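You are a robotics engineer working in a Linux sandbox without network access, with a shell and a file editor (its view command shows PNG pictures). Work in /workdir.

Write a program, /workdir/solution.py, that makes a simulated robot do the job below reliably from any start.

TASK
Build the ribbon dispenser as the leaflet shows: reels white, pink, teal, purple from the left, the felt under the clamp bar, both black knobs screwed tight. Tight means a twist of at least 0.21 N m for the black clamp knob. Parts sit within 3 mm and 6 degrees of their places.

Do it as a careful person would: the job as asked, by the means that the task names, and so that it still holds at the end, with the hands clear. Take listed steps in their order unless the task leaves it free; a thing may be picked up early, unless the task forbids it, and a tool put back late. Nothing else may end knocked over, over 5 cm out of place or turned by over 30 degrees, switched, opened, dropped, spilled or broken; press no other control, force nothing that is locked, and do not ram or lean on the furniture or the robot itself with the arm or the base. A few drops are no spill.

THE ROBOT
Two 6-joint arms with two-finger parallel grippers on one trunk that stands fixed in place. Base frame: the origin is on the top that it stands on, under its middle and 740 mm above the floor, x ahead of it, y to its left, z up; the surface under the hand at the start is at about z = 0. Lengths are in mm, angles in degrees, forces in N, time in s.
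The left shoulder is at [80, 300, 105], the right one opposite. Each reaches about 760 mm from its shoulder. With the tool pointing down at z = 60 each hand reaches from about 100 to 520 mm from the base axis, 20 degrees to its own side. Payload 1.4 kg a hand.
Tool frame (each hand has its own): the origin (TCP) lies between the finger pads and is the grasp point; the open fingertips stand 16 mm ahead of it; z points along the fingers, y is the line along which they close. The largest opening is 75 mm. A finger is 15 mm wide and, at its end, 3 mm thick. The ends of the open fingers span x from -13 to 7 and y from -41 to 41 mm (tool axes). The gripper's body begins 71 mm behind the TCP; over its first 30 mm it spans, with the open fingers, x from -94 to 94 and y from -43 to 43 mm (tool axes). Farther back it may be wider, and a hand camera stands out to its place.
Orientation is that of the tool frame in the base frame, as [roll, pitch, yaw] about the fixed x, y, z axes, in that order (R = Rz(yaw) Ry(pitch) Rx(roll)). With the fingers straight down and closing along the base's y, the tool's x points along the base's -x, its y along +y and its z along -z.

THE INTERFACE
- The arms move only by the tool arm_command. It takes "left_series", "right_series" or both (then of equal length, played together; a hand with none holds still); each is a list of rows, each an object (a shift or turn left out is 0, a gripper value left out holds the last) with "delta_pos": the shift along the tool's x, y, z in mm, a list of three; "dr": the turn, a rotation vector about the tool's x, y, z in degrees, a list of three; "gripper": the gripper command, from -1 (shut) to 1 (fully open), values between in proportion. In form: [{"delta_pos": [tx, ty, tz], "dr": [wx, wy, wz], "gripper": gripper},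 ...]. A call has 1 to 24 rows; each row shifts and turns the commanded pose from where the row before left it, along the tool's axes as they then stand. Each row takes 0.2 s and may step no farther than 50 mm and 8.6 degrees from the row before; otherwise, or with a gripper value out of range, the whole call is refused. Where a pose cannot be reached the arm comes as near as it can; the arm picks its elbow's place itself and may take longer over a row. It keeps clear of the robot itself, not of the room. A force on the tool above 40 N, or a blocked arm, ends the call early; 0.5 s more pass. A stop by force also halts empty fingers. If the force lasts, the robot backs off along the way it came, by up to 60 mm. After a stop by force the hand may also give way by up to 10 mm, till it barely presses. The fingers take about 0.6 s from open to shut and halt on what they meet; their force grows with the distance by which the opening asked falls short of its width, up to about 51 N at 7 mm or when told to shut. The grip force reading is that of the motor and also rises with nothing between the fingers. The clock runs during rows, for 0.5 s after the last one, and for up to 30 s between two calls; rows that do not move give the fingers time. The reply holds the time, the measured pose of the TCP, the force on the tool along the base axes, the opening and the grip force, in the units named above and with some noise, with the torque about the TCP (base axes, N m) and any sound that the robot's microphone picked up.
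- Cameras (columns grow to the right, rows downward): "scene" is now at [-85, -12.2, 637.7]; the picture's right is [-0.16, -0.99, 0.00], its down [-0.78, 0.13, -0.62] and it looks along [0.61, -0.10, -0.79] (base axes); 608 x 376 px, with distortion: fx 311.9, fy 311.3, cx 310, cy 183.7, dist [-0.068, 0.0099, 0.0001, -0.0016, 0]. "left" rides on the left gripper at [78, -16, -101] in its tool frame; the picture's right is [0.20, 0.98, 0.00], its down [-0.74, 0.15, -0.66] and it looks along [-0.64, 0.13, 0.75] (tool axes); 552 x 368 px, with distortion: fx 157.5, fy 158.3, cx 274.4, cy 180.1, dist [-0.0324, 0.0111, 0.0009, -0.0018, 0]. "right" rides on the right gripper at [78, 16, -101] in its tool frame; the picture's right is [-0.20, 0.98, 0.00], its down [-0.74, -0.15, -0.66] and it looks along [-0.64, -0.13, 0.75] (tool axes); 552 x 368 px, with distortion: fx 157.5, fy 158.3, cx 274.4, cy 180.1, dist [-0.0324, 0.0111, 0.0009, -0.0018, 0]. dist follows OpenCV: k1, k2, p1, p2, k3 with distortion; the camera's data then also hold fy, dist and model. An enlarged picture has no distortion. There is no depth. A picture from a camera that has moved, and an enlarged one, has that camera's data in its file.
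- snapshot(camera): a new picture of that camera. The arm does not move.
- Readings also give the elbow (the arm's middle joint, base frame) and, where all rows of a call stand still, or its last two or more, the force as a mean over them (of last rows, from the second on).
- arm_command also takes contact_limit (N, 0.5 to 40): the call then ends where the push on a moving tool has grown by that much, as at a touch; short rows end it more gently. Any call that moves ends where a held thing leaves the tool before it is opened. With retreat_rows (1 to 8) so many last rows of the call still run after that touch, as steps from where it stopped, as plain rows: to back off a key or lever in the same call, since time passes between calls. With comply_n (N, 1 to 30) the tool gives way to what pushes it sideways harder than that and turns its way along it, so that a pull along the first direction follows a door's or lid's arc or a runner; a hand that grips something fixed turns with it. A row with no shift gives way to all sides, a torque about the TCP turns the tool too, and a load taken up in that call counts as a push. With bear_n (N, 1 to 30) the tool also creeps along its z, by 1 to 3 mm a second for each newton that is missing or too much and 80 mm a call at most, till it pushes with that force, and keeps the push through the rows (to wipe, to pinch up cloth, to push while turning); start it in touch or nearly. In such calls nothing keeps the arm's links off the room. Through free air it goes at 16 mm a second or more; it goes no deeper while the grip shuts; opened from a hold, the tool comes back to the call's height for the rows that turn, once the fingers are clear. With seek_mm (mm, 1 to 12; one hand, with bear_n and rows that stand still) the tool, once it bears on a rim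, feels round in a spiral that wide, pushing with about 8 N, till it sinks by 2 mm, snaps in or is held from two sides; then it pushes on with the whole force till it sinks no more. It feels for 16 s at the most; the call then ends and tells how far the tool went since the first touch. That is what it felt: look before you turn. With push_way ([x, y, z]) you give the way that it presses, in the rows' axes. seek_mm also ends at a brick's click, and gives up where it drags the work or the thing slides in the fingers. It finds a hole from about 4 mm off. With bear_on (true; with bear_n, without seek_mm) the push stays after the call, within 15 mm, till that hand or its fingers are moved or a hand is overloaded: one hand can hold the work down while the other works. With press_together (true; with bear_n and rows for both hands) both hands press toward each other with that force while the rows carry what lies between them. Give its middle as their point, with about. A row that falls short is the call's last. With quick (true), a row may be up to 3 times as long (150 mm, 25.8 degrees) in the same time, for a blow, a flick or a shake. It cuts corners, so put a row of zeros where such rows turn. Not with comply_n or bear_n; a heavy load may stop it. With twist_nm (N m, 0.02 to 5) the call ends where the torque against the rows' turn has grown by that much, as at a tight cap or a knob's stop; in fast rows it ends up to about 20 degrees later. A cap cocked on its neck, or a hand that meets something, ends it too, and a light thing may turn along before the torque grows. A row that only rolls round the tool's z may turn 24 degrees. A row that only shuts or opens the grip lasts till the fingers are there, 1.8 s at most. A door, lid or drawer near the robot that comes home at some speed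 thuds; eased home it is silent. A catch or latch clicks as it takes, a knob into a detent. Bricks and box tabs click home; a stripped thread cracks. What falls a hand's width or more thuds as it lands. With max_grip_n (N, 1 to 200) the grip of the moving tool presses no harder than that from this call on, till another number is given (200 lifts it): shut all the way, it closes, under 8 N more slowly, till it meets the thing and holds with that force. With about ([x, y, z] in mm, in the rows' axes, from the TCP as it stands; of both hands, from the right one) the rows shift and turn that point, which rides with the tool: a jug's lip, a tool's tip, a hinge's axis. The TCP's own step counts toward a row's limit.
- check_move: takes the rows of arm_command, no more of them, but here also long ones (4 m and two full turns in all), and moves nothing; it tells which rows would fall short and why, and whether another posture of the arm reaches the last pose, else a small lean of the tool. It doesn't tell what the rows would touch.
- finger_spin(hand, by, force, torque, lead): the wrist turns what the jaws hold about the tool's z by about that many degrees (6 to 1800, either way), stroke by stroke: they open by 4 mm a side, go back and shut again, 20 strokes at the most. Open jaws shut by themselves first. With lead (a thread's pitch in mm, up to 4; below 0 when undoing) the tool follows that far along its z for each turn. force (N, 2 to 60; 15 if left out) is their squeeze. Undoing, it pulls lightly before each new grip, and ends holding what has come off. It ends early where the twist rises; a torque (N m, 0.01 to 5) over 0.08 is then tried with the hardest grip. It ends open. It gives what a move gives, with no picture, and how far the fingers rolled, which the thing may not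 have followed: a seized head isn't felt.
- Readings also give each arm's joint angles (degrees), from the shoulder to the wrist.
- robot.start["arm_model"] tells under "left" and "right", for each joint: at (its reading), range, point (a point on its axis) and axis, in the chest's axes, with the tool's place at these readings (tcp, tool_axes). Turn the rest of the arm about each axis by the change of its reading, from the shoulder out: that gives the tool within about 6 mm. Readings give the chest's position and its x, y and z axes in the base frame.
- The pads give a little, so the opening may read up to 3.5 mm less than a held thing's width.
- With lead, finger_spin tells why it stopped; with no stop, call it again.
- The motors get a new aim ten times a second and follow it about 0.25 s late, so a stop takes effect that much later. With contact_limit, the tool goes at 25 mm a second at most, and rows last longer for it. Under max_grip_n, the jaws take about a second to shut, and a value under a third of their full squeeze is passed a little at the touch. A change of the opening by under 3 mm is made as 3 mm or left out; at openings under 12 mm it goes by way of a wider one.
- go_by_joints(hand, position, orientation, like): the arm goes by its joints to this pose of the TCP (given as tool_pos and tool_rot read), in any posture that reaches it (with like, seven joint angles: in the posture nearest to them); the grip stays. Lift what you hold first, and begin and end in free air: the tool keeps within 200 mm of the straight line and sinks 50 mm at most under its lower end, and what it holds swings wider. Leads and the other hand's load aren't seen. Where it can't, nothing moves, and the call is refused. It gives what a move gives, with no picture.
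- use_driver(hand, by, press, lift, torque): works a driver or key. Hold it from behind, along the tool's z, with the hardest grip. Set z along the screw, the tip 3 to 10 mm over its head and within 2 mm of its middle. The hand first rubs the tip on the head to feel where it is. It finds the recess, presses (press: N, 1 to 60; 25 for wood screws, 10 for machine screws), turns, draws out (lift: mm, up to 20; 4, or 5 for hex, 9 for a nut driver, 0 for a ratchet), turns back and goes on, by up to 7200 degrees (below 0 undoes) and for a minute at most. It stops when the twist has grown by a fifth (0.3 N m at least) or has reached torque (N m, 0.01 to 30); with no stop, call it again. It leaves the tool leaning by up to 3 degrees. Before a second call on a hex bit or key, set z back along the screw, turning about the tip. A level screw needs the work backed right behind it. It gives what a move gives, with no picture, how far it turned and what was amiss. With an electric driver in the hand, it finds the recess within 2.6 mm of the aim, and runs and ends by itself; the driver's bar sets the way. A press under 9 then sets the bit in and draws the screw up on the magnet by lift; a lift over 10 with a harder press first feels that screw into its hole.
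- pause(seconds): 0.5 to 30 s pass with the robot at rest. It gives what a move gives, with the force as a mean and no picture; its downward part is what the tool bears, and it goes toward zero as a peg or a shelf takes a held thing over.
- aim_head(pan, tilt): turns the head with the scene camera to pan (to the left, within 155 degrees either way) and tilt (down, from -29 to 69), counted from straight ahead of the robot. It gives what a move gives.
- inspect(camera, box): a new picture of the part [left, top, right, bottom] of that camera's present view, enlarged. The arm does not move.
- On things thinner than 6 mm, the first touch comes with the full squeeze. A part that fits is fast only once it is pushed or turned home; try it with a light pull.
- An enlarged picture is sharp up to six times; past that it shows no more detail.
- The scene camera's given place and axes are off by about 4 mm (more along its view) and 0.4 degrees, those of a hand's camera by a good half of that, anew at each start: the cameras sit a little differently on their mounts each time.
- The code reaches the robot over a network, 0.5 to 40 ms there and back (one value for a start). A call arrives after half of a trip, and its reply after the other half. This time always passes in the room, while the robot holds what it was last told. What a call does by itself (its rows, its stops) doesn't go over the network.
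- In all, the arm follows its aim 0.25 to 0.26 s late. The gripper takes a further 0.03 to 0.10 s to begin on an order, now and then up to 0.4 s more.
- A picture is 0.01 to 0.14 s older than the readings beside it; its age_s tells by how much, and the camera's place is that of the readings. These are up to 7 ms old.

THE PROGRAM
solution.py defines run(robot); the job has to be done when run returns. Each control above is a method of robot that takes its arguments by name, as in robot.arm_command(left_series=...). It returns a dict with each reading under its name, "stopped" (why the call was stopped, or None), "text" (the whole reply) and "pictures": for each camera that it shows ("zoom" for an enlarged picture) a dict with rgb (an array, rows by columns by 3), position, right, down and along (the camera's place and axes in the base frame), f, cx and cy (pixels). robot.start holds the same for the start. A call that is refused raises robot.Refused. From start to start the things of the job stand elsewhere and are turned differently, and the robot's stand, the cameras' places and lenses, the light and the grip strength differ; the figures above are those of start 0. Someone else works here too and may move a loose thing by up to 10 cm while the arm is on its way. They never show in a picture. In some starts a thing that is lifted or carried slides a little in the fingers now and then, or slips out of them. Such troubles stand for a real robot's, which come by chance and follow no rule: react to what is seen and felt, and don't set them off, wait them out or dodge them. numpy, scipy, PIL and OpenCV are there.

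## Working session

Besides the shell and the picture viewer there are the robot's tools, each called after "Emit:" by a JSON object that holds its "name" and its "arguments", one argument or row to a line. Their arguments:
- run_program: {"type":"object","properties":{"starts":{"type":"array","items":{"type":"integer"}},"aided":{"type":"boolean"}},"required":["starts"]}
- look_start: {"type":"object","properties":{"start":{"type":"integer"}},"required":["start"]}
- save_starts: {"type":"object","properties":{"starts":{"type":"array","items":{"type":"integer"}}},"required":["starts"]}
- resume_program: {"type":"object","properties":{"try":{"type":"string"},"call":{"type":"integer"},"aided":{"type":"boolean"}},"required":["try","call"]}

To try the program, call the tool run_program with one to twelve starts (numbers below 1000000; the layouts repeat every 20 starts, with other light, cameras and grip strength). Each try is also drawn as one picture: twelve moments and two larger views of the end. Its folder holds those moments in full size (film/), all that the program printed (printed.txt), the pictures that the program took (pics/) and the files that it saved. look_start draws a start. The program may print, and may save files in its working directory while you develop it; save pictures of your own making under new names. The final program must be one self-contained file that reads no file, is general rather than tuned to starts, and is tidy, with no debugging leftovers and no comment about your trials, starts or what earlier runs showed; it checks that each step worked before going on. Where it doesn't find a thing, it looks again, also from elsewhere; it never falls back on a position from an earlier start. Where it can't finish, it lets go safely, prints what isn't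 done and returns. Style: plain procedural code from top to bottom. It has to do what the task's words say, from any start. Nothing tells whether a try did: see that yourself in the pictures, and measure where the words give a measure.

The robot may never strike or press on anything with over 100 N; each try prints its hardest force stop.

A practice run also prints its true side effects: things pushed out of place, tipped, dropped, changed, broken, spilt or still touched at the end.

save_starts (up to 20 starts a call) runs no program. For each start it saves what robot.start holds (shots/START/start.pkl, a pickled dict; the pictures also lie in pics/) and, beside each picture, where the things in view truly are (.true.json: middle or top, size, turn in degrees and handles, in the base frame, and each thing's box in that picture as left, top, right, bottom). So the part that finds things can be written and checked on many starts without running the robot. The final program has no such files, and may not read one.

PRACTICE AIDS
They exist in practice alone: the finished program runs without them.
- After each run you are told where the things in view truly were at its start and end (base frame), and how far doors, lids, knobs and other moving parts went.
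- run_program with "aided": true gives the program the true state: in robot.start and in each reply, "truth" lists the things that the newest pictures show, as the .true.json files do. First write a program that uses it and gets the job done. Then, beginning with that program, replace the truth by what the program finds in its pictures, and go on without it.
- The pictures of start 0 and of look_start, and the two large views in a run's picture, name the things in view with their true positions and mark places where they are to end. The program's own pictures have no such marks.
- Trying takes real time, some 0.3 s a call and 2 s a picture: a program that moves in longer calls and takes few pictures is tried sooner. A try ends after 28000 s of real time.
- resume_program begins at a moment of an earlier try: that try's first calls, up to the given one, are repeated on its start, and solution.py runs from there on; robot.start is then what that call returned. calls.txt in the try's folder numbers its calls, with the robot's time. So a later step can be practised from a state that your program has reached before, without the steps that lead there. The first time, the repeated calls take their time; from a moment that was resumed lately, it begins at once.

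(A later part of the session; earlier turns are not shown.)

Emit:
{"name": "run_program", "arguments": {
  "starts": [0],
  "aided": true
}}

```text
start 0: the program ran to its end; ended at 0 s after 11 calls; force stops 0; side effects: none; picture: runs/003_start0/film.png
truly, at the start (base frame, mm): wooden upright middle [385.0, 336.0, 47.0], turned -90.0 degrees; wooden upright middle [385.0, 290.0, 47.0], turned -90.0 degrees; wooden upright middle [386.0, 244.0, 47.0], turned -90.0 degrees; wooden upright middle [386.0, 198.0, 47.0], turned -90.0 degrees; wooden upright middle [386.0, 152.0, 47.0], turned -90.0 degrees; white lace reel middle [383.0, -320.0, 34.0], turned 2.0 degrees; pink ribbon reel middle [287.0, -414.0, 34.0], turned 2.0 degrees; teal ribbon reel middle [387.0, -410.0, 34.0], turned 2.0 degrees; purple ribbon reel middle [283.0, -324.0, 34.0], turned 2.0 degrees; green felt strip middle [241.0, 244.0, 19.0], turned -90.0 degrees; silver clamp bar middle [296.0, 244.0, 20.0], turned -90.0 degrees; black clamp knob middle [314.0, -262.0, 15.0], turned -170.0 degrees; black clamp knob middle [408.0, -225.0, 15.0], turned -130.0 degrees; board of uprights middle [331.0, 244.0, 8.0], turned -90.0 degrees; board of reels middle [334.0, -342.0, 7.0], turned -88.0 degrees; small pink lace top middle [602.0, 277.0, 31.0], its own corners (two of the hem, then the upper outer ends) [[618.0, 350.0, 10.0], [666.0, 185.0, 2.0], [597.0, 252.0, 1.0], [583.0, 273.0, 1.0]], the middle of its top edge [662.0, 247.0, 2.0], 15% lying open
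truly, at the end (base frame, mm): wooden upright middle [385.0, 336.0, 47.0], turned -90.0 degrees; wooden upright middle [385.0, 290.0, 47.0], turned -90.0 degrees; wooden upright middle [386.0, 244.0, 47.0], turned -90.0 degrees; wooden upright middle [386.0, 198.0, 47.0], turned -90.0 degrees; wooden upright middle [386.0, 152.0, 47.0], turned -90.0 degrees; white lace reel middle [383.0, -320.0, 34.0], turned 2.0 degrees; pink ribbon reel middle [287.0, -414.0, 34.0], turned 2.0 degrees; teal ribbon reel middle [387.0, -410.0, 34.0], turned 2.0 degrees; purple ribbon reel middle [283.0, -324.0, 34.0], turned 2.0 degrees; green felt strip middle [241.0, 244.0, 19.0], turned -90.0 degrees; silver clamp bar middle [296.0, 244.0, 20.0], turned -90.0 degrees; black clamp knob middle [314.0, -262.0, 15.0], turned -170.0 degrees; black clamp knob middle [408.0, -225.0, 15.0], turned -130.0 degrees; board of uprights middle [331.0, 244.0, 8.0], turned -90.0 degrees; board of reels middle [334.0, -342.0, 7.0], turned -88.0 degrees; small pink lace top middle [602.0, 277.0, 31.0], its own corners (two of the hem, then the upper outer ends) [[618.0, 350.0, 10.0], [666.0, 185.0, 2.0], [597.0, 252.0, 1.0], [583.0, 273.0, 1.0]], the middle of its top edge [662.0, 247.0, 2.0], 15% lying open
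g': array([ 0.6097, -0.099 , -0.7864]), 'f': 1626.2, 'cx': 210.0, 'cy': 764.5, 'age_s': 0.039, 'rgb': (378, 608, 3)}
l3 {'position': array([-85. , -12.2, 637.7]), 'right': array([-0.1603, -0.9871,  0.    ]), 'down': array([-0.7762,  0.126 , -0.6177]), 'along': array([ 0.6097, -0.099 , -0.7864]), 'f': 1657.0, 'cx': 639.3, 'cy': 424.1, 'age_s': 0.023, 'rgb': (378, 608, 3)}
l4 {'position': array([-85. , -12.2, 637.7]), 'right': array([-0.1603, -0.9871,  0.    ]), 'down': array([-0.7762,  0.126 , -0.6177]), 'along': array([ 0.6097, -0.099 , -0.7864]), 'f': 1663.3, 'cx': 209.3, 'cy': 450.9, 'age_s': 0.03, 'rgb': (378, 608, 3)}
base {'position': array([-85. , -12.2, 637.7]), 'right': array([-0.1603, -0.9871,  0.    ]), 'down': array([-0.7762,  0.126 , -0.6177]), 'along': array([ 0.6097, -0.099 , -0.7864]), 'f': 1229.9, 'cx': 323.5, 'cy': 73.9, 'age_s': 0.036, 'rgb': (378, 608, 3)}
up {'position': array([-85. , -12.2, 637.7]), 'right': array([-0.1603, -0.9871,  0.    ]), 'down': array([-0.7762,  0.126 , -0.6177]), 'along': array([ 0.6097, -0.099 , -0.7864]), 'f': 945.7, 'cx': 747.5, 'cy': 42.7, 'age_s': 0.02, 'rgb': (378, 608, 3)}
reels {'position': array([-85. , -12.2, 637.7]), 'right': array([-0.1603, -0.9871,  0.    ]), 'down': array([-0.7762,  0.126 , -0.6177]), 'along': array([ 0.6097, -0.099 , -0.7864]), 'f': 1283.9, 'cx': -61.7, 'cy': 141.3, 'age_s': 0.026, 'rgb': (378, 608, 3)}
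4.12 times; it has an f, cx and cy of its own
left {'position': array([321.3, 280.3, 212.8]), 'right': array([-0.2025,  0.9793, -0.0016]), 'down': array([0.7527, 0.1567, 0.6394]), 'along': array([ 0.6264,  0.1283, -0.7689]), 'f': 478.2, 'cx': 658.9, 'cy': 433.2, 'age_s': 0.034, 'rgb': (372, 552, 3)}
left {'position': array([321.3, 280.3, 212.8]), 'right': array([-0.2025,  0.9793, -0.0016]), 'down': array([0.7527, 0.1567, 0.6394]), 'along': array([ 0.6265,  0.1283, -0.7689]), 'f': 479.6, 'cx': 272.9, 'cy': 372.4, 'age_s': 0.017, 'rgb': (372, 552, 3)}
right {'position': array([ 323.4, -280.8,  220.7]), 'right': array([ 2.003e-01,  9.797e-01, -7.000e-04]), 'down': array([ 0.7602, -0.155 ,  0.6309]), 'along': array([ 0.6181, -0.1269, -0.7758]), 'f': 453.8, 'cx': 651.6, 'cy': 553.3, 'age_s': 0.042, 'rgb': (372, 552, 3)}
right {'position': array([ 323.4, -280.8,  220.7]), 'right': array([ 2.003e-01,  9.797e-01, -7.000e-04]), 'down': array([ 0.7602, -0.155 ,  0.6309]), 'along': array([ 0.6181, -0.1269, -0.7758]), 'f': 356.8, 'cx': 250.0, 'cy': 417.6, 'age_s': 0.049, 'rgb': (372, 552, 3)}
```

```bash
cd /workdir; ls -R runs/003_start0 | head -60; cat runs/003_start0/calls.txt; head -c 600 runs/003_start0/printed.txt; cat > mont.py <<'EOF'
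import sys,cv2,numpy as np
def mont(files,out,cols=2,scale=1.0,label=True):
    ims=[cv2.imread(f) if isinstance(f,str) else f for f in files]
    h=max(i.shape[0] for i in ims); w=max(i.shape[1] for i in ims)
    o=[]
    for f,i in zip(files,ims):
        c=np.zeros((h,w,3),np.uint8); c[:i.shape[0],:i.shape[1]]=i
        if scale!=1: c=cv2.resize(c,None,fx=scale,fy=scale,interpolation=cv2.INTER_CUBIC if scale>1 else cv2.INTER_AREA)
        if label and isinstance(f,str): cv2.putText(c,f.split('/')[-1][:-4],(3,14),0,0.5,(0,255,255),1)
        o.append(c)
    while len(o)%cols: o.append(o[0]*0)
    cv2.imwrite(out,np.vstack([np.hstack(o[k:k+cols]) for k in range(0,len(o),cols)]))
if __name__=='__main__':
    mont(sys.argv[4:],sys.argv[1],int(sys.argv[2]),float(sys.argv[3]))
EOF
python3 mont.py pics/m.png 2 1.4 $(ls runs/003_start0/pics/*zoom*.png | head -4); python3 mont.py pics/m2.png 3 1.0 $(ls runs/003_start0/pics/*zoom*.png | tail -7)
```

```text
runs/003_start0:
calls.txt
film
film.png
pics
printed.txt
solution.py

runs/003_start0/film:
00_0s.png
01_0s.png
02_0s.png
03_0s.png
04_0s.png
05_0s.png
06_0s.png
07_0s.png
08_0s.png
09_0s.png
10_0s.png
11_0s.png

runs/003_start0/pics:
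000_left.json
000_left.png
000_right.json
000_right.png
000_scene.json
000_scene.png
001_zoom.json
001_zoom.png
002_zoom.json
002_zoom.png
003_zoom.json
003_zoom.png
004_zoom.json
004_zoom.png
005_zoom.json
005_zoom.png
006_zoom.json
006_zoom.png
007_zoom.json
007_zoom.png
008_zoom.json
008_zoom.png
009_zoom.json
009_zoom.png
010_zoom.json
010_zoom.png
011_zoom.json
011_zoom.png
1 0.0 s inspect
2 0.1 s inspect
3 0.1 s inspect
4 0.2 s inspect
5 0.2 s inspect
6 0.3 s inspect
7 0.3 s inspect
8 0.3 s inspect
9 0.4 s inspect
10 0.4 s inspect
11 0.5 s inspect
['Refused', 'start']
[{'name': 'wooden upright', 'centre': [385.0, 336.0, 47.0], 'size': [12.0, 80.0, 78.0], 'yaw': -90.0, 'tilt': 0, 'foot_top_z': [8.0, 86.0]}, {'name': 'wooden upright', 'centre': [385.0, 290.0, 47.0], 'size': [12.0, 80.0, 78.0], 'yaw': -90.0, 'tilt': 0, 'foot_top_z': [8.0, 86.0]}, {'name': 'wooden upright', 'centre': [386.0, 244.0, 47.0], 'size': [12.0, 80.0, 78.0], 'yaw': -90.0, 'tilt': 0, 'foot_top_z': [8.0, 86.0]}, {'name': 'wooden upright', 'centre': [386.0, 198.0, 47.0], 'size': [12.0, 80.0, 78.0], 'yaw': -90.0, 'tilt': 0, 'foot_top_z': [8.0, 86.0]}, {'name': 'wooden u
```

View /workdir/pics/m.png

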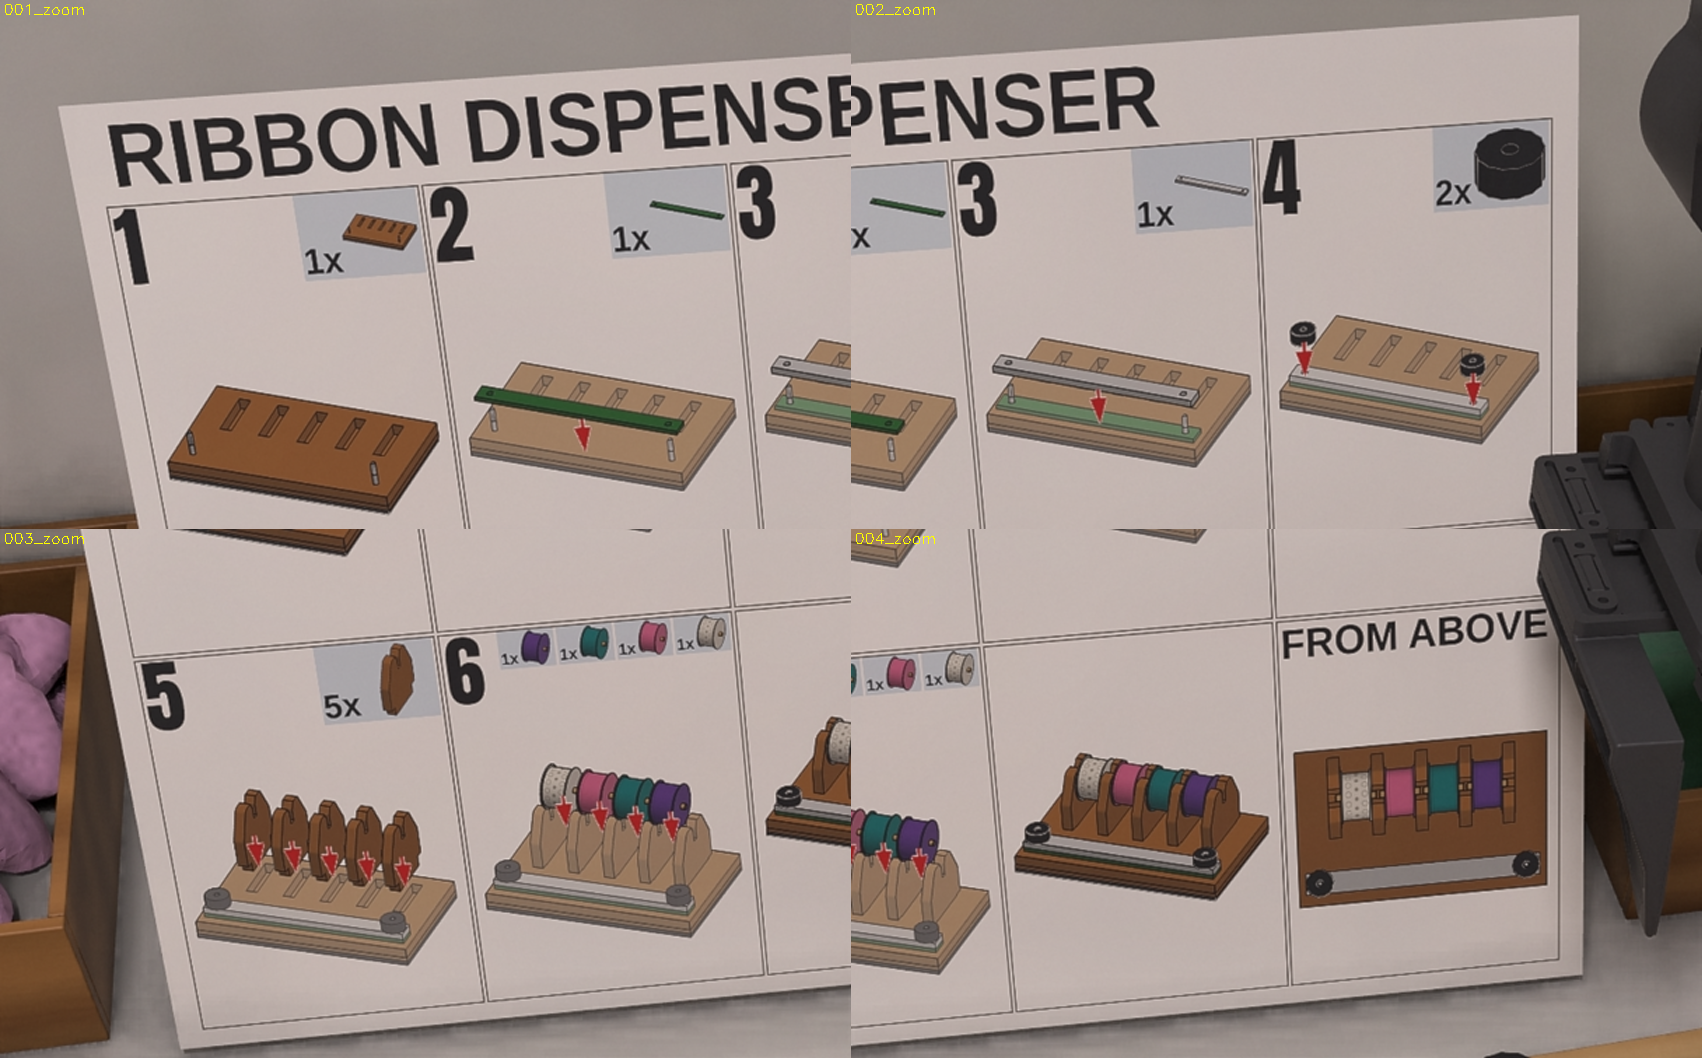

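View /workdir/pics/m2.png

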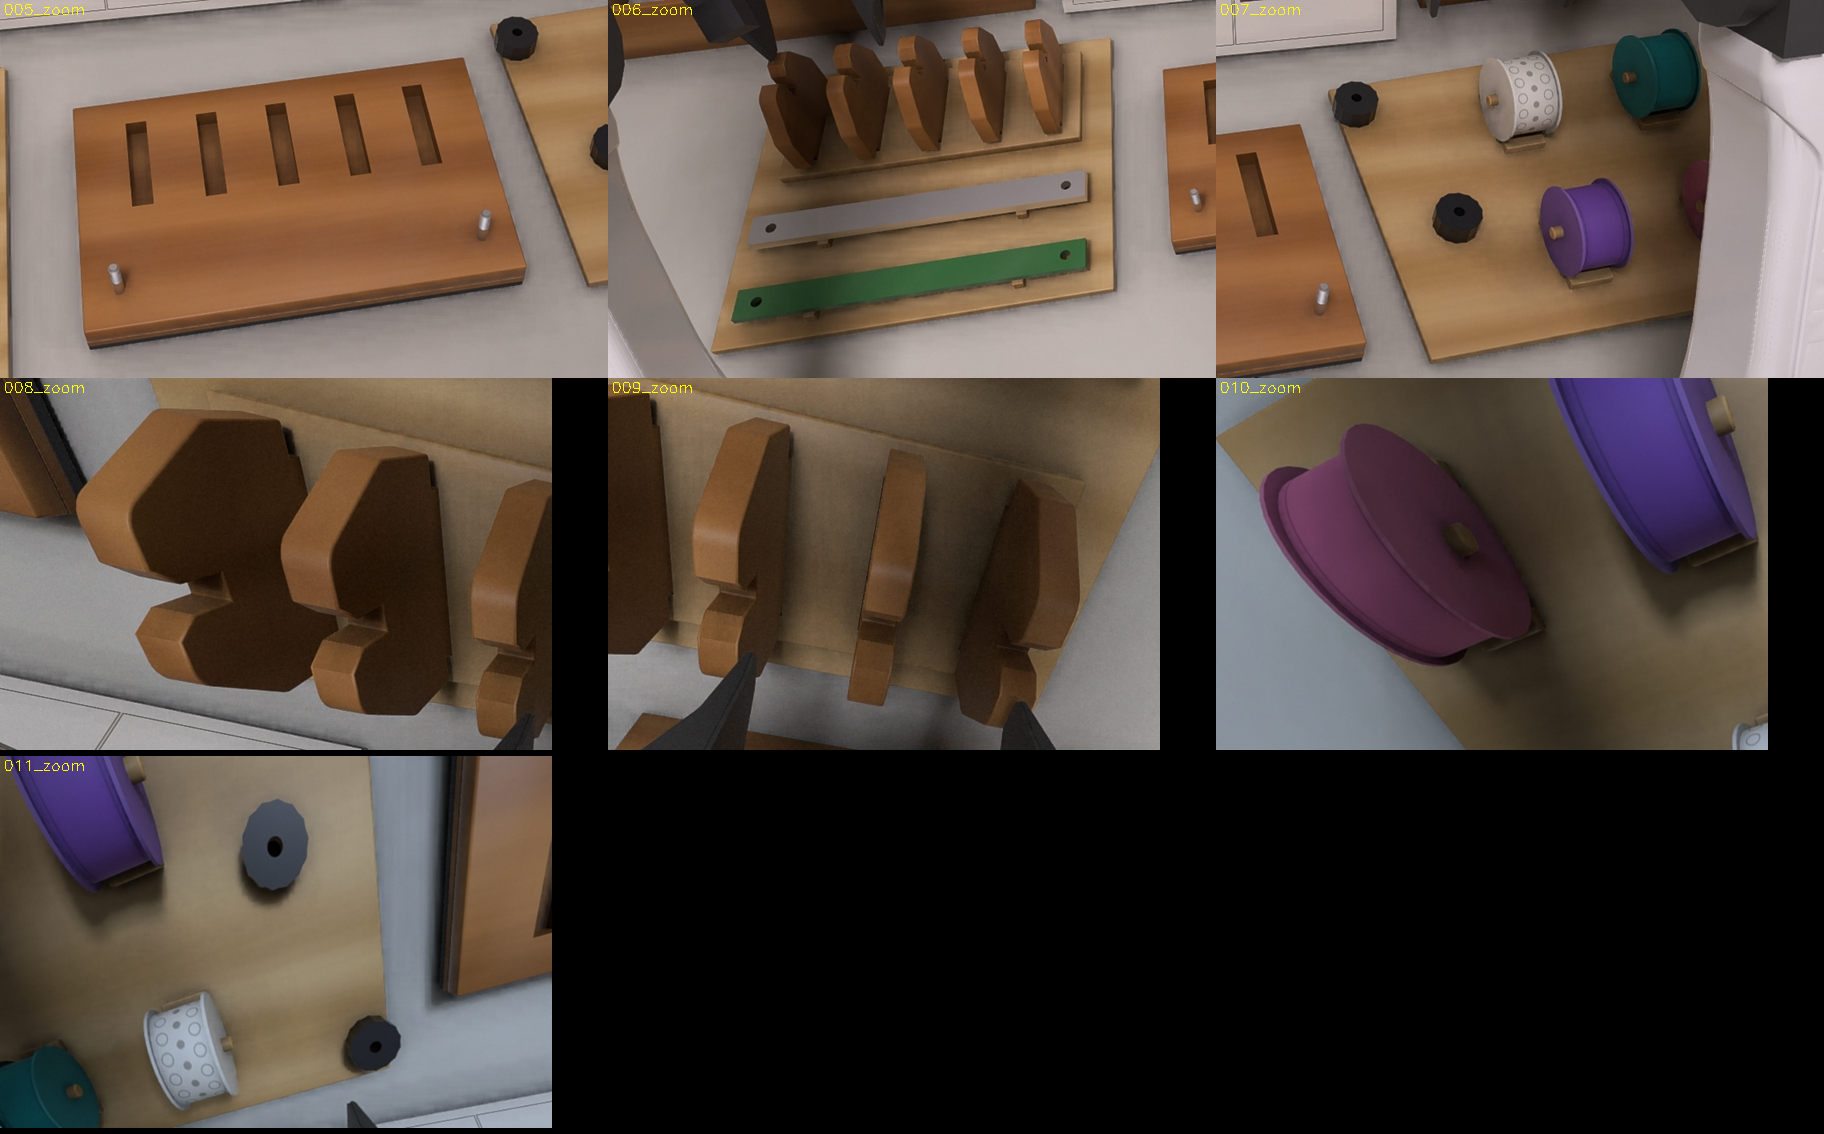

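View /workdir/runs/003_start0/film.png

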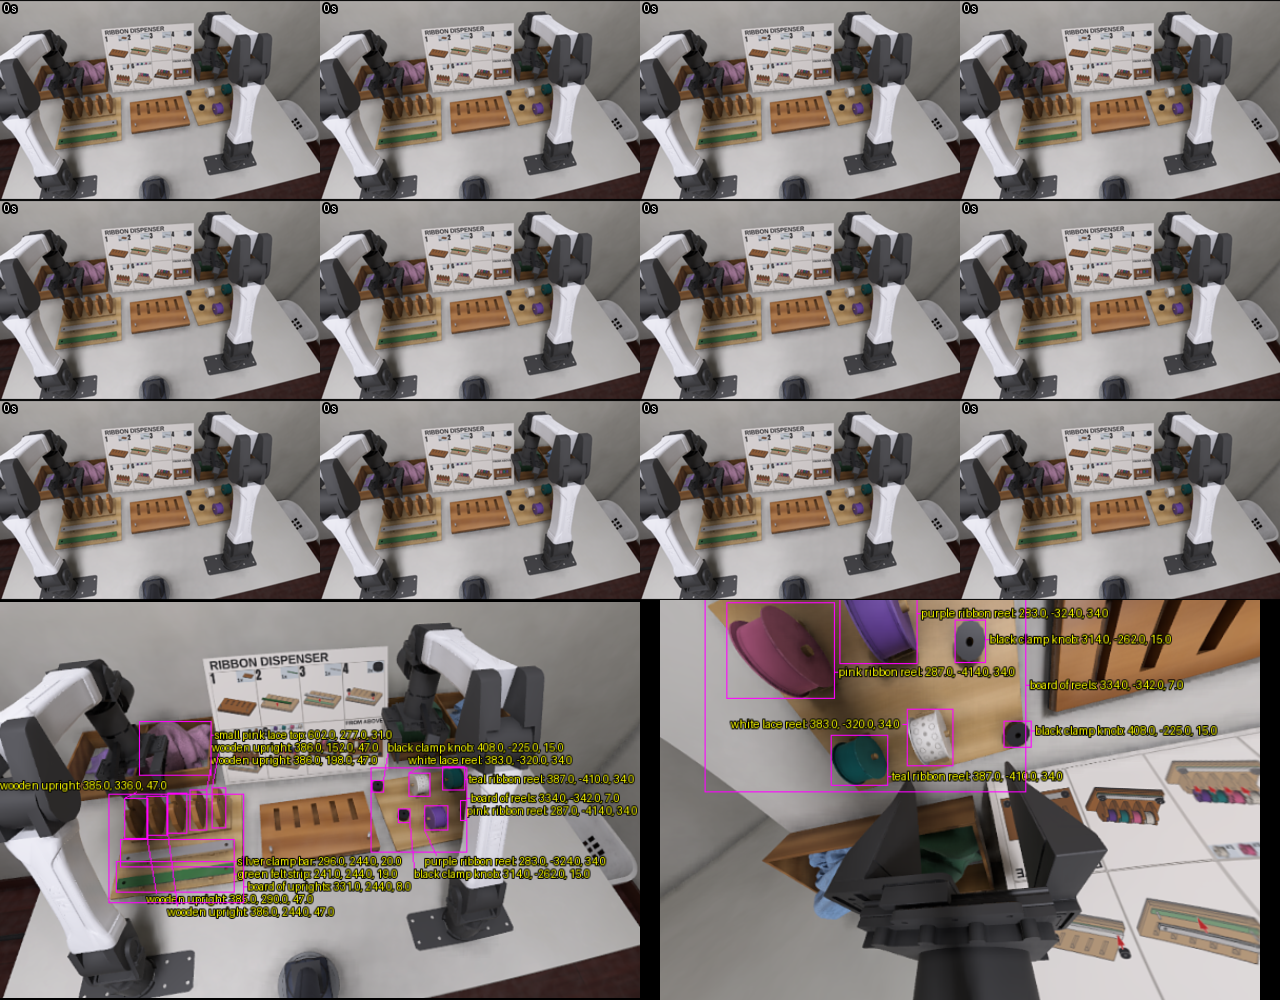

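```bash
cd /workdir; cat > solution.py <<'EOF'
import numpy as np, cv2, time, os, pickle
from scipy.spatial.transform import Rotation as Rot
def P(r,h):
    T=np.eye(4); T[:3,:3]=Rot.from_euler('xyz',r[h+'_tool_rot'],degrees=True).as_matrix(); T[:3,3]=r[h+'_tool_pos']; return T
def rows(A,B,step=30,ang=7):
    n=int(max(1,np.ceil(np.linalg.norm(B[:3,3]-A[:3,3])/step),np.ceil(np.degrees(Rot.from_matrix(A[:3,:3].T@B[:3,:3]).magnitude())/ang)))
    w=Rot.from_matrix(A[:3,:3].T@B[:3,:3]).as_rotvec()/n
    out=[];R=A[:3,:3].copy();d=(B[:3,3]-A[:3,3])/n
    for i in range(n):
        out.append({'delta_pos':(R.T@d).tolist(),'dr':np.degrees(w).tolist()}); R=R@Rot.from_rotvec(w).as_matrix()
    return out
def down(p,yaw=0):
    T=np.eye(4);T[:3,:3]=Rot.from_euler('xyz',[180,0,180+yaw],degrees=True).as_matrix();T[:3,3]=p;return T
def run(robot):
    print(os.getcwd(), os.path.exists('/workdir/mont.py'))
    cmd={h:P(robot.start,h) for h in ('left','right')}
    def go(h,T,**k):
        t=time.time()
        r=robot.arm_command(**{h+'_series':rows(cmd[h],T)},**k); cmd[h]=T
        M=P(r,h)
        print(h,np.round(T[:3,3],1),'err',np.round(M[:3,3]-T[:3,3],1),np.round(Rot.from_matrix(M[:3,:3]@T[:3,:3].T).as_rotvec(degrees=True),1),r[h+'_contact_force'],r['stopped'],list(r['pictures']),r['t'],round(time.time()-t,1))
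        return r
    r=go('left',down([398,296,170]))
    print(r['text'])
    go('left',down([330,244,170]))
    for i in range(3): go('left',down([330,244,170]))
    for i in range(1,9): go('left',down([330,244-i,170]))
    for i in range(1,9): go('left',down([330,236+i,170]))
    for i in range(1,9): go('left',down([330+i,244,170]))
    for i in range(1,9): go('left',down([338-i,244,170]))
    for i in range(1,9): go('left',down([330,244,170-i]))
    for i in range(1,9): go('left',down([330,244,162+i]))
EOF
```

```text
(no output)
```

Emit:
{"name": "run_program", "arguments": {
  "starts": [0]
}}

```text
start 0: the program ran to its end; ended at 40 s after 53 calls; force stops 0; side effects: none; picture: runs/004_start0/film.png
truly, at the start (base frame, mm): wooden upright middle [385.0, 336.0, 47.0], turned -90.0 degrees; wooden upright middle [385.0, 290.0, 47.0], turned -90.0 degrees; wooden upright middle [386.0, 244.0, 47.0], turned -90.0 degrees; wooden upright middle [386.0, 198.0, 47.0], turned -90.0 degrees; wooden upright middle [386.0, 152.0, 47.0], turned -90.0 degrees; white lace reel middle [383.0, -320.0, 34.0], turned 2.0 degrees; pink ribbon reel middle [287.0, -414.0, 34.0], turned 2.0 degrees; teal ribbon reel middle [387.0, -410.0, 34.0], turned 2.0 degrees; purple ribbon reel middle [283.0, -324.0, 34.0], turned 2.0 degrees; green felt strip middle [241.0, 244.0, 19.0], turned -90.0 degrees; silver clamp bar middle [296.0, 244.0, 20.0], turned -90.0 degrees; black clamp knob middle [314.0, -262.0, 15.0], turned -170.0 degrees; black clamp knob middle [408.0, -225.0, 15.0], turned -130.0 degrees; board of uprights middle [331.0, 244.0, 8.0], turned -90.0 degrees; board of reels middle [334.0, -342.0, 7.0], turned -88.0 degrees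; small pink lace top middle [602.0, 277.0, 31.0], its own corners (two of the hem, then the upper outer ends) [[618.0, 350.0, 10.0], [666.0, 185.0, 2.0], [597.0, 252.0, 1.0], [583.0, 273.0, 1.0]], the middle of its top edge [662.0, 247.0, 2.0], 15% lying open
truly, at the end (base frame, mm): wooden upright middle [385.0, 336.0, 47.0], turned -90.0 degrees; wooden upright middle [385.0, 290.0, 47.0], turned -90.0 degrees; wooden upright middle [386.0, 244.0, 47.0], turned -90.0 degrees; wooden upright middle [386.0, 198.0, 47.0], turned -90.0 degrees; wooden upright middle [386.0, 152.0, 47.0], turned -90.0 degrees; white lace reel middle [383.0, -320.0, 34.0], turned 2.0 degrees; pink ribbon reel middle [287.0, -414.0, 34.0], turned 2.0 degrees; teal ribbon reel middle [387.0, -410.0, 34.0], turned 2.0 degrees; purple ribbon reel middle [283.0, -324.0, 34.0], turned 2.0 degrees; green felt strip middle [241.0, 244.0, 19.0], turned -90.0 degrees; silver clamp bar middle [296.0, 244.0, 20.0], turned -90.0 degrees; black clamp knob middle [314.0, -262.0, 15.0], turned -170.0 degrees; black clamp knob middle [408.0, -225.0, 15.0], turned -130.0 degrees; board of reels middle [334.0, -342.0, 7.0], turned -88.0 degrees; board of uprights middle [331.0, 244.0, 8.0], turned -90.0 degrees; green shorts middle [596.0, -388.0, 37.0], its own corners (two of the hem, then the upper outer ends) [[558.0, -364.0, 1.0], [577.0, -450.0, 2.0], [627.0, -412.0, 2.0], [642.0, -363.0, 1.0]], the middle of its top edge [688.0, -382.0, 6.0], 24% lying open
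0.5  -1.  -17.2] [-0.3  0.1 -0.1] [-3.0, 0.5, -1.7] None [] 21.7 1.3
left [338. 244. 170.] err [ -1.5  -1.  -17.2] [-0.3  0.1 -0.1] [-1.8, -0.2, -0.3] None [] 22.5 0.9
left [337. 244. 170.] err [ -0.5  -1.  -17.2] [-0.3  0.1 -0.1] [-2.6, -0.6, -1.0] None [] 23.2 0.7
left [336. 244. 170.] err [  0.5  -1.  -17.2] [-0.3  0.  -0.1] [0.1, -0.1, -0.2] None [] 24.0 0.8
left [335. 244. 170.] err [  1.2  -1.  -17.4] [-0.3  0.1 -0.1] [1.9, 0.2, 0.7] None [] 24.7 0.7
left [334. 244. 170.] err [  1.3  -1.  -18.2] [-0.3  0.3 -0.1] [7.0, -1.4, 3.3] None [] 25.5 0.7
left [333. 244. 170.] err [  0.4  -0.3 -18.7] [-0.3  0.5 -0.1] [3.3, -0.9, -1.3] None [] 26.2 0.8
left [332. 244. 170.] err [  0.   -0.3 -18.5] [-0.3  0.5 -0.1] [1.9, -0.1, 1.2] None [] 26.9 1.4
left [331. 244. 170.] err [  0.9  -0.8 -18.3] [-0.3  0.5 -0.2] [2.4, -0.8, 0.2] None [] 27.7 0.7
left [330. 244. 170.] err [ -0.1  -1.2 -18.6] [-0.3  0.5 -0.3] [6.5, 0.5, 3.2] None [] 28.4 0.7
left [330. 244. 169.] err [  0.1  -0.2 -18.3] [-0.3  0.5 -0.1] [6.8, -1.1, 2.8] None [] 29.2 0.7
left [330. 244. 168.] err [  0.3  -0.2 -18.5] [-0.3  0.5 -0.1] [2.3, -0.6, 1.5] None [] 29.9 0.8
left [330. 244. 167.] err [  0.3  -0.2 -17.5] [-0.3  0.5 -0.1] [1.4, 0.6, 1.4] None [] 30.7 0.8
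left [330. 244. 166.] err [  0.   -0.7 -17.7] [-0.3  0.5 -0.2] [2.2, -0.3, 0.7] None [] 31.4 0.7
left [330. 244. 165.] err [ -0.1  -0.1 -18.1] [-0.2  0.5 -0.1] [2.4, -0.3, 0.3] None [] 32.2 1.3
left [330. 244. 164.] err [ -1.2  -0.4 -17.5] [-0.2  0.6 -0.2] [1.6, -0.7, 1.1] None [] 32.9 0.9
left [330. 244. 163.] err [ -0.7  -0.4 -17.5] [-0.2  0.6 -0.2] [2.3, -0.4, 0.7] None [] 33.7 0.6
left [330. 244. 162.] err [ -0.4  -0.1 -17.3] [-0.2  0.6 -0.1] [2.3, -0.7, 2.1] None [] 34.4 0.6
left [330. 244. 163.] err [ -0.6   0.  -18.2] [-0.2  0.6 -0.1] [2.0, 0.1, 1.1] None [] 35.2 0.7
left [330. 244. 164.] err [ -0.9  -0.3 -19.1] [-0.2  0.7 -0.2] [0.6, 0.9, 0.2] None [] 35.9 0.9
left [330. 244. 165.] err [ -1.    0.1 -19.7] [-0.2  0.7 -0.1] [-2.5, 0.3, -1.9] None [] 36.7 1.0
left [330. 244. 166.] err [ -1.2   0.  -19.6] [-0.2  0.7 -0.1] [-3.2, 1.3, -3.8] None [] 37.4 1.4
left [330. 244. 167.] err [ -1.   -0.6 -19.9] [-0.2  0.7 -0.2] [-0.1, 0.4, -0.6] None [] 38.2 0.7
left [330. 244. 168.] err [ -1.1  -1.  -19.2] [-0.3  0.5 -0.3] [1.5, 0.4, -1.7] None [] 38.9 0.8
left [330. 244. 169.] err [ -0.6  -0.5 -19.2] [-0.3  0.5 -0.2] [-1.1, 0.2, -2.3] None [] 39.6 0.7
left [330. 244. 170.] err [ -0.5  -0.5 -20.2] [-0.3  0.5 -0.2] [-0.5, 0.4, -0.3] None [] 40.4 0.6
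```

```bash
cd /workdir; d=$(ls -d runs/* | tail -1); cat $d/printed.txt; ls $d/pics | wc -l
```

```text
/workdir/runs/004_start0 True
left [398. 296. 170.] err [ -0.6   0.4 -17.3] [-0.2  0.1  0. ] [2.8, -0.6, 1.0] None [] 1.1 1.1
t: 1.1
left_tool_pos: [397.4, 296.4, 152.7]
left_tool_rot: [-179.8, -0.1, -180.0]
left_contact_force: [2.8, -0.6, 1.0]
left_moment: [0.03, 0.01, 0.01]
left_gripper_width: 74.9
left_grasp_force: 0.1
left_joint angles: [0.4, 25.7, 0.0, 66.6, 87.8, 89.8, 0.5]
left_elbow: [194.9, 299.1, 343.1]
left hand out of reach, approached as far as the arm can: row 3 (row 3: joint 4 at its end (1 is at the shoulder); short by 18.0 mm and 0.0 degrees)
right_tool_pos: [398.1, -296.1, 117.2]
right_tool_rot: [179.6, -2.0, -179.8]
right_contact_force: [-0.1, 0.4, -0.1]
right_moment: [-0.04, 0.01, -0.02]
right_gripper_width: 74.9
right_grasp_force: 0.1
right_joint angles: [0.4, 26.7, 0.0, 73.7, 81.6, 89.6, 0.2]
right_elbow: [198.0, -298.9, 341.0]
left joints allow a turn about the tool's z of: [120.0, -120.0]
chest position: [-0.1, 0.0, 105.1]
chest axes: [[1.0, 0.0, 0.0], [0.0, 1.0, 0.0], [0.0, 0.0, 1.0]]
head pan, tilt: [-9.2, 51.9]
left [330. 244. 170.] err [ -1.    1.3 -18.1] [-0.3  0.5  0. ] [4.1, -1.1, 2.1] None [] 2.3 1.4
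left [330. 244. 170.] err [ -1.3   1.1 -18.1] [-0.3  0.6 -0.1] [1.9, -0.9, 1.4] None [] 3.0 0.8
left [330. 244. 170.] err [ -1.3   1.1 -18.1] [-0.3  0.6 -0.1] [2.3, -0.5, 1.3] None [] 3.8 0.7
left [330. 244. 170.] err [ -1.3   1.1 -18.2] [-0.3  0.6 -0.1] [2.4, 0.3, 1.0] None [] 4.5 0.8
left [330. 243. 170.] err [ -1.4   0.3 -18.4] [-0.3  0.6 -0.2] [2.1, 0.9, 1.1] None [] 5.3 0.7
left [330. 242. 170.] err [ -1.7   0.6 -18.5] [-0.2  0.6 -0.2] [-3.0, 1.3, -1.8] None [] 6.0 1.5
left [330. 241. 170.] err [ -1.7   0.8 -18.4] [-0.3  0.6 -0.2] [-0.9, 1.9, -0.4] None [] 6.8 0.8
left [330. 240. 170.] err [ -1.8   0.  -18.3] [-0.3  0.6 -0.2] [-0.4, 0.0, -0.9] None [] 7.5 0.8
left [330. 239. 170.] err [ -1.1   0.5 -17.7] [-0.3  0.4 -0.2] [-2.4, -0.1, -0.9] None [] 8.3 0.9
left [330. 238. 170.] err [ -1.2   0.7 -17.6] [-0.3  0.4 -0.2] [-1.0, 0.9, -0.2] None [] 9.0 0.8
left [330. 237. 170.] err [ -1.6   0.3 -17.7] [-0.3  0.4 -0.2] [-0.4, 1.6, -0.5] None [] 9.8 0.8
left [330. 236. 170.] err [ -1.7   0.9 -17.7] [-0.3  0.4 -0.2] [-1.0, 1.1, -0.3] None [] 10.5 0.9
left [330. 237. 170.] err [ -1.6   0.1 -17.6] [-0.3  0.4 -0.1] [-0.8, 1.3, -1.2] None [] 11.3 1.3
left [330. 238. 170.] err [ -1.5  -0.4 -17.6] [-0.3  0.4 -0.1] [-1.4, 0.5, -0.6] None [] 12.0 0.7
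left [330. 239. 170.] err [ -1.3  -0.6 -17.7] [-0.3  0.4  0. ] [-0.5, -0.7, 0.2] None [] 12.8 0.8
left [330. 240. 170.] err [ -1.2  -1.1 -17.6] [-0.3  0.4  0. ] [-1.3, 0.0, -0.7] None [] 13.5 0.7
left [330. 241. 170.] err [ -1.1  -1.3 -17.7] [-0.3  0.4  0. ] [-0.6, -0.6, 0.0] None [] 14.2 0.7
left [330. 242. 170.] err [ -0.7  -0.9 -17.6] [-0.3  0.4  0. ] [0.2, -1.1, -0.2] None [] 15.0 0.8
left [330. 243. 170.] err [ -0.6  -1.5 -17.6] [-0.3  0.4  0. ] [-0.5, -0.6, -0.5] None [] 15.8 0.8
left [330. 244. 170.] err [ -0.2  -0.9 -18.2] [-0.3  0.3  0. ] [1.1, -0.8, 0.3] None [] 16.5 1.4
left [331. 244. 170.] err [ -1.3  -1.1 -18.2] [-0.3  0.4 -0.1] [-0.8, 0.1, -1.0] None [] 17.2 0.7
left [332. 244. 170.] err [ -1.8  -0.9 -17.7] [-0.3  0.3 -0.1] [-2.4, 0.2, -1.0] None [] 18.0 0.8
left [333. 244. 170.] err [ -1.6  -1.1 -17.5] [-0.3  0.2 -0.1] [-1.7, 0.8, -0.3] None [] 18.7 0.8
left [334. 244. 170.] err [ -1.   -0.9 -17.7] [-0.3  0.2 -0.1] [-1.4, 0.6, -1.4] None [] 19.5 0.7
left [335. 244. 170.] err [ -1.7  -1.7 -17.6] [-0.3  0.2 -0.2] [-7.6, 2.5, -4.6] None [] 20.2 0.7
left [336. 244. 170.] err [ -1.5  -1.  -17.2] [-0.3  0.1 -0.1] [-7.6, 0.8, -4.4] None [] 21.0 0.7
left [337. 244. 170.] err [ -0.5  -1.  -17.2] [-0.3  0.1 -0.1] [-3.0, 0.5, -1.7] None [] 21.7 1.3
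left [338. 244. 170.] err [ -1.5  -1.  -17.2] [-0.3  0.1 -0.1] [-1.8, -0.2, -0.3] None [] 22.5 0.9
left [337. 244. 170.] err [ -0.5  -1.  -17.2] [-0.3  0.1 -0.1] [-2.6, -0.6, -1.0] None [] 23.2 0.7
left [336. 244. 170.] err [  0.5  -1.  -17.2] [-0.3  0.  -0.1] [0.1, -0.1, -0.2] None [] 24.0 0.8
left [335. 244. 170.] err [  1.2  -1.  -17.4] [-0.3  0.1 -0.1] [1.9, 0.2, 0.7] None [] 24.7 0.7
left [334. 244. 170.] err [  1.3  -1.  -18.2] [-0.3  0.3 -0.1] [7.0, -1.4, 3.3] None [] 25.5 0.7
left [333. 244. 170.] err [  0.4  -0.3 -18.7] [-0.3  0.5 -0.1] [3.3, -0.9, -1.3] None [] 26.2 0.8
left [332. 244. 170.] err [  0.   -0.3 -18.5] [-0.3  0.5 -0.1] [1.9, -0.1, 1.2] None [] 26.9 1.4
left [331. 244. 170.] err [  0.9  -0.8 -18.3] [-0.3  0.5 -0.2] [2.4, -0.8, 0.2] None [] 27.7 0.7
left [330. 244. 170.] err [ -0.1  -1.2 -18.6] [-0.3  0.5 -0.3] [6.5, 0.5, 3.2] None [] 28.4 0.7
left [330. 244. 169.] err [  0.1  -0.2 -18.3] [-0.3  0.5 -0.1] [6.8, -1.1, 2.8] None [] 29.2 0.7
left [330. 244. 168.] err [  0.3  -0.2 -18.5] [-0.3  0.5 -0.1] [2.3, -0.6, 1.5] None [] 29.9 0.8
left [330. 244. 167.] err [  0.3  -0.2 -17.5] [-0.3  0.5 -0.1] [1.4, 0.6, 1.4] None [] 30.7 0.8
left [330. 244. 166.] err [  0.   -0.7 -17.7] [-0.3  0.5 -0.2] [2.2, -0.3, 0.7] None [] 31.4 0.7
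left [330. 244. 165.] err [ -0.1  -0.1 -18.1] [-0.2  0.5 -0.1] [2.4, -0.3, 0.3] None [] 32.2 1.3
left [330. 244. 164.] err [ -1.2  -0.4 -17.5] [-0.2  0.6 -0.2] [1.6, -0.7, 1.1] None [] 32.9 0.9
left [330. 244. 163.] err [ -0.7  -0.4 -17.5] [-0.2  0.6 -0.2] [2.3, -0.4, 0.7] None [] 33.7 0.6
left [330. 244. 162.] err [ -0.4  -0.1 -17.3] [-0.2  0.6 -0.1] [2.3, -0.7, 2.1] None [] 34.4 0.6
left [330. 244. 163.] err [ -0.6   0.  -18.2] [-0.2  0.6 -0.1] [2.0, 0.1, 1.1] None [] 35.2 0.7
left [330. 244. 164.] err [ -0.9  -0.3 -19.1] [-0.2  0.7 -0.2] [0.6, 0.9, 0.2] None [] 35.9 0.9
left [330. 244. 165.] err [ -1.    0.1 -19.7] [-0.2  0.7 -0.1] [-2.5, 0.3, -1.9] None [] 36.7 1.0
left [330. 244. 166.] err [ -1.2   0.  -19.6] [-0.2  0.7 -0.1] [-3.2, 1.3, -3.8] None [] 37.4 1.4
left [330. 244. 167.] err [ -1.   -0.6 -19.9] [-0.2  0.7 -0.2] [-0.1, 0.4, -0.6] None [] 38.2 0.7
left [330. 244. 168.] err [ -1.1  -1.  -19.2] [-0.3  0.5 -0.3] [1.5, 0.4, -1.7] None [] 38.9 0.8
left [330. 244. 169.] err [ -0.6  -0.5 -19.2] [-0.3  0.5 -0.2] [-1.1, 0.2, -2.3] None [] 39.6 0.7
left [330. 244. 170.] err [ -0.5  -0.5 -20.2] [-0.3  0.5 -0.2] [-0.5, 0.4, -0.3] None [] 40.4 0.6
6
```

```bash
cd /workdir; cat > dev.py <<'EOF'
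import numpy as np, cv2, time, os, pickle, json
from scipy.spatial.transform import Rotation as Rot
np.set_printoptions(precision=2,suppress=True,linewidth=200)
def P(r,h):
    T=np.eye(4); T[:3,:3]=Rot.from_euler('xyz',r[h+'_tool_rot'],degrees=True).as_matrix(); T[:3,3]=r[h+'_tool_pos']; return T
def rows(A,B,step=40,ang=8):
    n=int(max(1,np.ceil(np.linalg.norm(B[:3,3]-A[:3,3])/step),np.ceil(np.degrees(Rot.from_matrix(A[:3,:3].T@B[:3,:3]).magnitude())/ang)))
    w=Rot.from_matrix(A[:3,:3].T@B[:3,:3]).as_rotvec()/n
    out=[];R=A[:3,:3].copy();d=(B[:3,3]-A[:3,3])/n
    for i in range(n):
        out.append({'delta_pos':(R.T@d).tolist(),'dr':np.degrees(w).tolist()}); R=R@Rot.from_rotvec(w).as_matrix()
    return out
def down(p,yaw=0,tilt=0,roll=0):
    "tilt>0: fingers point ahead (away from camera side)"
    T=np.eye(4);T[:3,:3]=Rot.from_euler('z',yaw,degrees=True).as_matrix()@Rot.from_euler('x',roll,degrees=True).as_matrix()@Rot.from_euler('y',-tilt,degrees=True).as_matrix()@np.diag([-1.,1,-1]);T[:3,3]=p;return T
class Kin:
    def __init__(s,start,h):
        m=start['arm_model'][h]; k=[0,1,3,4,5,6]; c=np.array(start['chest position'])
        s.at=np.array(m['at'])[k]; s.rng=np.array(m['range'])[k]; s.pt=np.array(m['point'])[k]+c; s.ax=np.array(m['axis'])[k]; s.ax/=np.linalg.norm(s.ax,axis=1)[:,None]
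        s.T0=np.eye(4); s.T0[:3,:3]=Rot.from_matrix(np.array(m['tool_axes']).T).as_matrix(); s.T0[:3,3]=m['tcp']+c
    def fk(s,q,jac=False):
        T=np.eye(4);A=[];Q=[]
        for i in range(6):
            A.append(T[:3,:3]@s.ax[i]);Q.append(T[:3,:3]@s.pt[i]+T[:3,3])
            R=cv2.Rodrigues(s.ax[i]*np.radians(q[i]-s.at[i]))[0];D=np.eye(4);D[:3,:3]=R;D[:3,3]=s.pt[i]-R@s.pt[i];T=T@D
        T=T@s.T0
        if jac:
            A=np.array(A);Q=np.array(Q)
            return T,np.vstack([np.cross(A,T[:3,3]-Q).T,A.T]),Q
        return T
    def ik(s,G,q=None):
        q=s.at.copy() if q is None else np.array(q,float)
        W=np.array([1,1,1,200,200,200.])
        for it in range(80):
            T,J,_=s.fk(q,True)
            e=np.r_[G[:3,3]-T[:3,3],cv2.Rodrigues(G[:3,:3]@T[:3,:3].T)[0].ravel()]*W
            if np.linalg.norm(e)<0.05: break
            J=J*W[:,None]
            d=np.degrees(np.linalg.solve(J.T@J+25*np.eye(6),J.T@e))
            d*=min(1,15/np.abs(d).max())
            q=np.clip(q+d,s.rng[:,0],s.rng[:,1])
        return q,np.linalg.norm(e)
EOF
python3 -c "
from dev import *
st=pickle.load(open('shots/0/start.pkl','rb'))
K={h:Kin(st,h) for h in ('left','right')}
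print(K['left'].T0, P(st,'left'))
print('upright, left arm, x=370, z=130 (tilt columns)')
for y in (150,50,-50,-100,-150,-200,-250):
    print(y,[ (t,)+tuple([int(K['left'].ik(down([370,y,z],0,t))[1]) for z in (80,130)]) for t in (-15,0,15,30,45,60)], K['left'].ik(down([370,y,110],0,30))[0].round())
print('bar left arm yaw -90')
for y in (50,-50,-100,-150,-200):
    print(y,[ (t,)+tuple([int(K['left'].ik(down([280,y,z],-90,t))[1]) for z in (30,80)]) for t in (-15,0,15,30)], K['left'].ik(down([280,y,50],-90,15))[0].round())
print('reel right arm yaw 90')
for y in (-400,-200,-100,0,50,100,150):
    print(y,[ (t,r)+tuple([int(K['right'].ik(down([370,y,z],90,t,r))[1]) for z in (100,150)]) for t,r in ((0,0),(15,0),(0,-20),(15,-20),(30,0))], K['right'].ik(down([370,y,110],90,15))[0].round())
"

```

```text
[[ -1.    -0.    -0.02 397.3 ]
 [ -0.     1.    -0.01 296.3 ]
 [  0.02  -0.01  -1.   109.8 ]
 [  0.     0.     0.     1.  ]] [[ -1.    -0.    -0.02 397.4 ]
 [  0.     1.    -0.01 296.3 ]
 [  0.02  -0.01  -1.   109.8 ]
 [  0.     0.     0.     1.  ]]
upright, left arm, x=370, z=130 (tilt columns)
150 [(-15, 3, 88), (0, 0, 0), (15, 0, 0), (30, 0, 0), (45, 0, 0), (60, 0, 0)] [ 29.   0. 110.  43. 104.  26.]
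50 [(-15, 77, 144), (0, 0, 14), (15, 0, 0), (30, 0, 0), (45, 0, 0), (60, 0, 0)] [ 43.  14.  94.  50. 110.  39.]
-50 [(-15, 99, 109), (0, 96, 78), (15, 0, 10), (30, 0, 0), (45, 0, 0), (60, 0, 0)] [ 53.  33.  67.  61. 113.  49.]
-100 [(-15, 85, 93), (0, 71, 67), (15, 22, 58), (30, 0, 0), (45, 0, 0), (60, 0, 0)] [ 56.  47.  43.  72. 115.  53.]
-150 [(-15, 83, 107), (0, 61, 70), (15, 29, 50), (30, 9, 21), (45, 0, 0), (60, 0, 0)] [ 59.  68.   5.  88. 116.  55.]
-200 [(-15, 99, 112), (0, 80, 92), (15, 64, 70), (30, 44, 57), (45, 17, 32), (60, 0, 2)] [ 62.  71.   2.  88. 116.  57.]
-250 [(-15, 128, 136), (0, 114, 125), (15, 103, 105), (30, 78, 90), (45, 54, 70), (60, 25, 40)] [ 64.  72.   2.  86. 117.  59.]
bar left arm yaw -90
50 [(-15, 0, 0), (0, 0, 0), (15, 0, 0), (30, 0, 0)] [ 49.  12. 107.  49.  80. -40.]
-50 [(-15, 44, 117), (0, 0, 0), (15, 0, 0), (30, 0, 0)] [ 58.  29.  84.  54.  82. -31.]
-100 [(-15, 86, 101), (0, 0, 43), (15, 0, 0), (30, 0, 0)] [ 61.  39.  68.  60.  83. -28.]
-150 [(-15, 82, 93), (0, 27, 55), (15, 0, 0), (30, 0, 0)] [ 64.  54.  42.  70.  83. -25.]
-200 [(-15, 86, 103), (0, 51, 62), (15, 17, 33), (30, 0, 0)] [ 66.  70.  13.  82.  84. -23.]
reel right arm yaw 90
-400 [(0, 0, 0, 0), (15, 0, 0, 4), (0, -20, 0, 0), (15, -20, 0, 0), (30, 0, 1, 59)] [ -18.   13.   92.   79.   76. -109.]
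-200 [(0, 0, 0, 0), (15, 0, 0, 0), (0, -20, 0, 0), (15, -20, 0, 0), (30, 0, 0, 0)] [ 18.  10.  95.  70.  76. -72.]
-100 [(0, 0, 0, 3), (15, 0, 0, 0), (0, -20, 0, 0), (15, -20, 0, 0), (30, 0, 0, 0)] [ 33.  19.  85.  68.  77. -56.]
0 [(0, 0, 12, 95), (15, 0, 0, 0), (0, -20, 0, 0), (15, -20, 0, 0), (30, 0, 0, 0)] [ 44.  34.  63.  73.  79. -45.]
50 [(0, 0, 37, 89), (15, 0, 0, 74), (0, -20, 0, 16), (15, -20, 0, 0), (30, 0, 0, 0)] [ 48.  46.  43.  80.  80. -41.]
100 [(0, 0, 51, 78), (15, 0, 32, 29), (0, -20, 16, 51), (15, -20, 0, 0), (30, 0, 0, 0)] [ 52.  59.  19.  84.  81. -37.]
150 [(0, 0, 66, 83), (15, 0, 32, 51), (0, -20, 37, 53), (15, -20, 0, 20), (30, 0, 0, 18)] [ 55.  62.  17.  81.  82. -34.]
```

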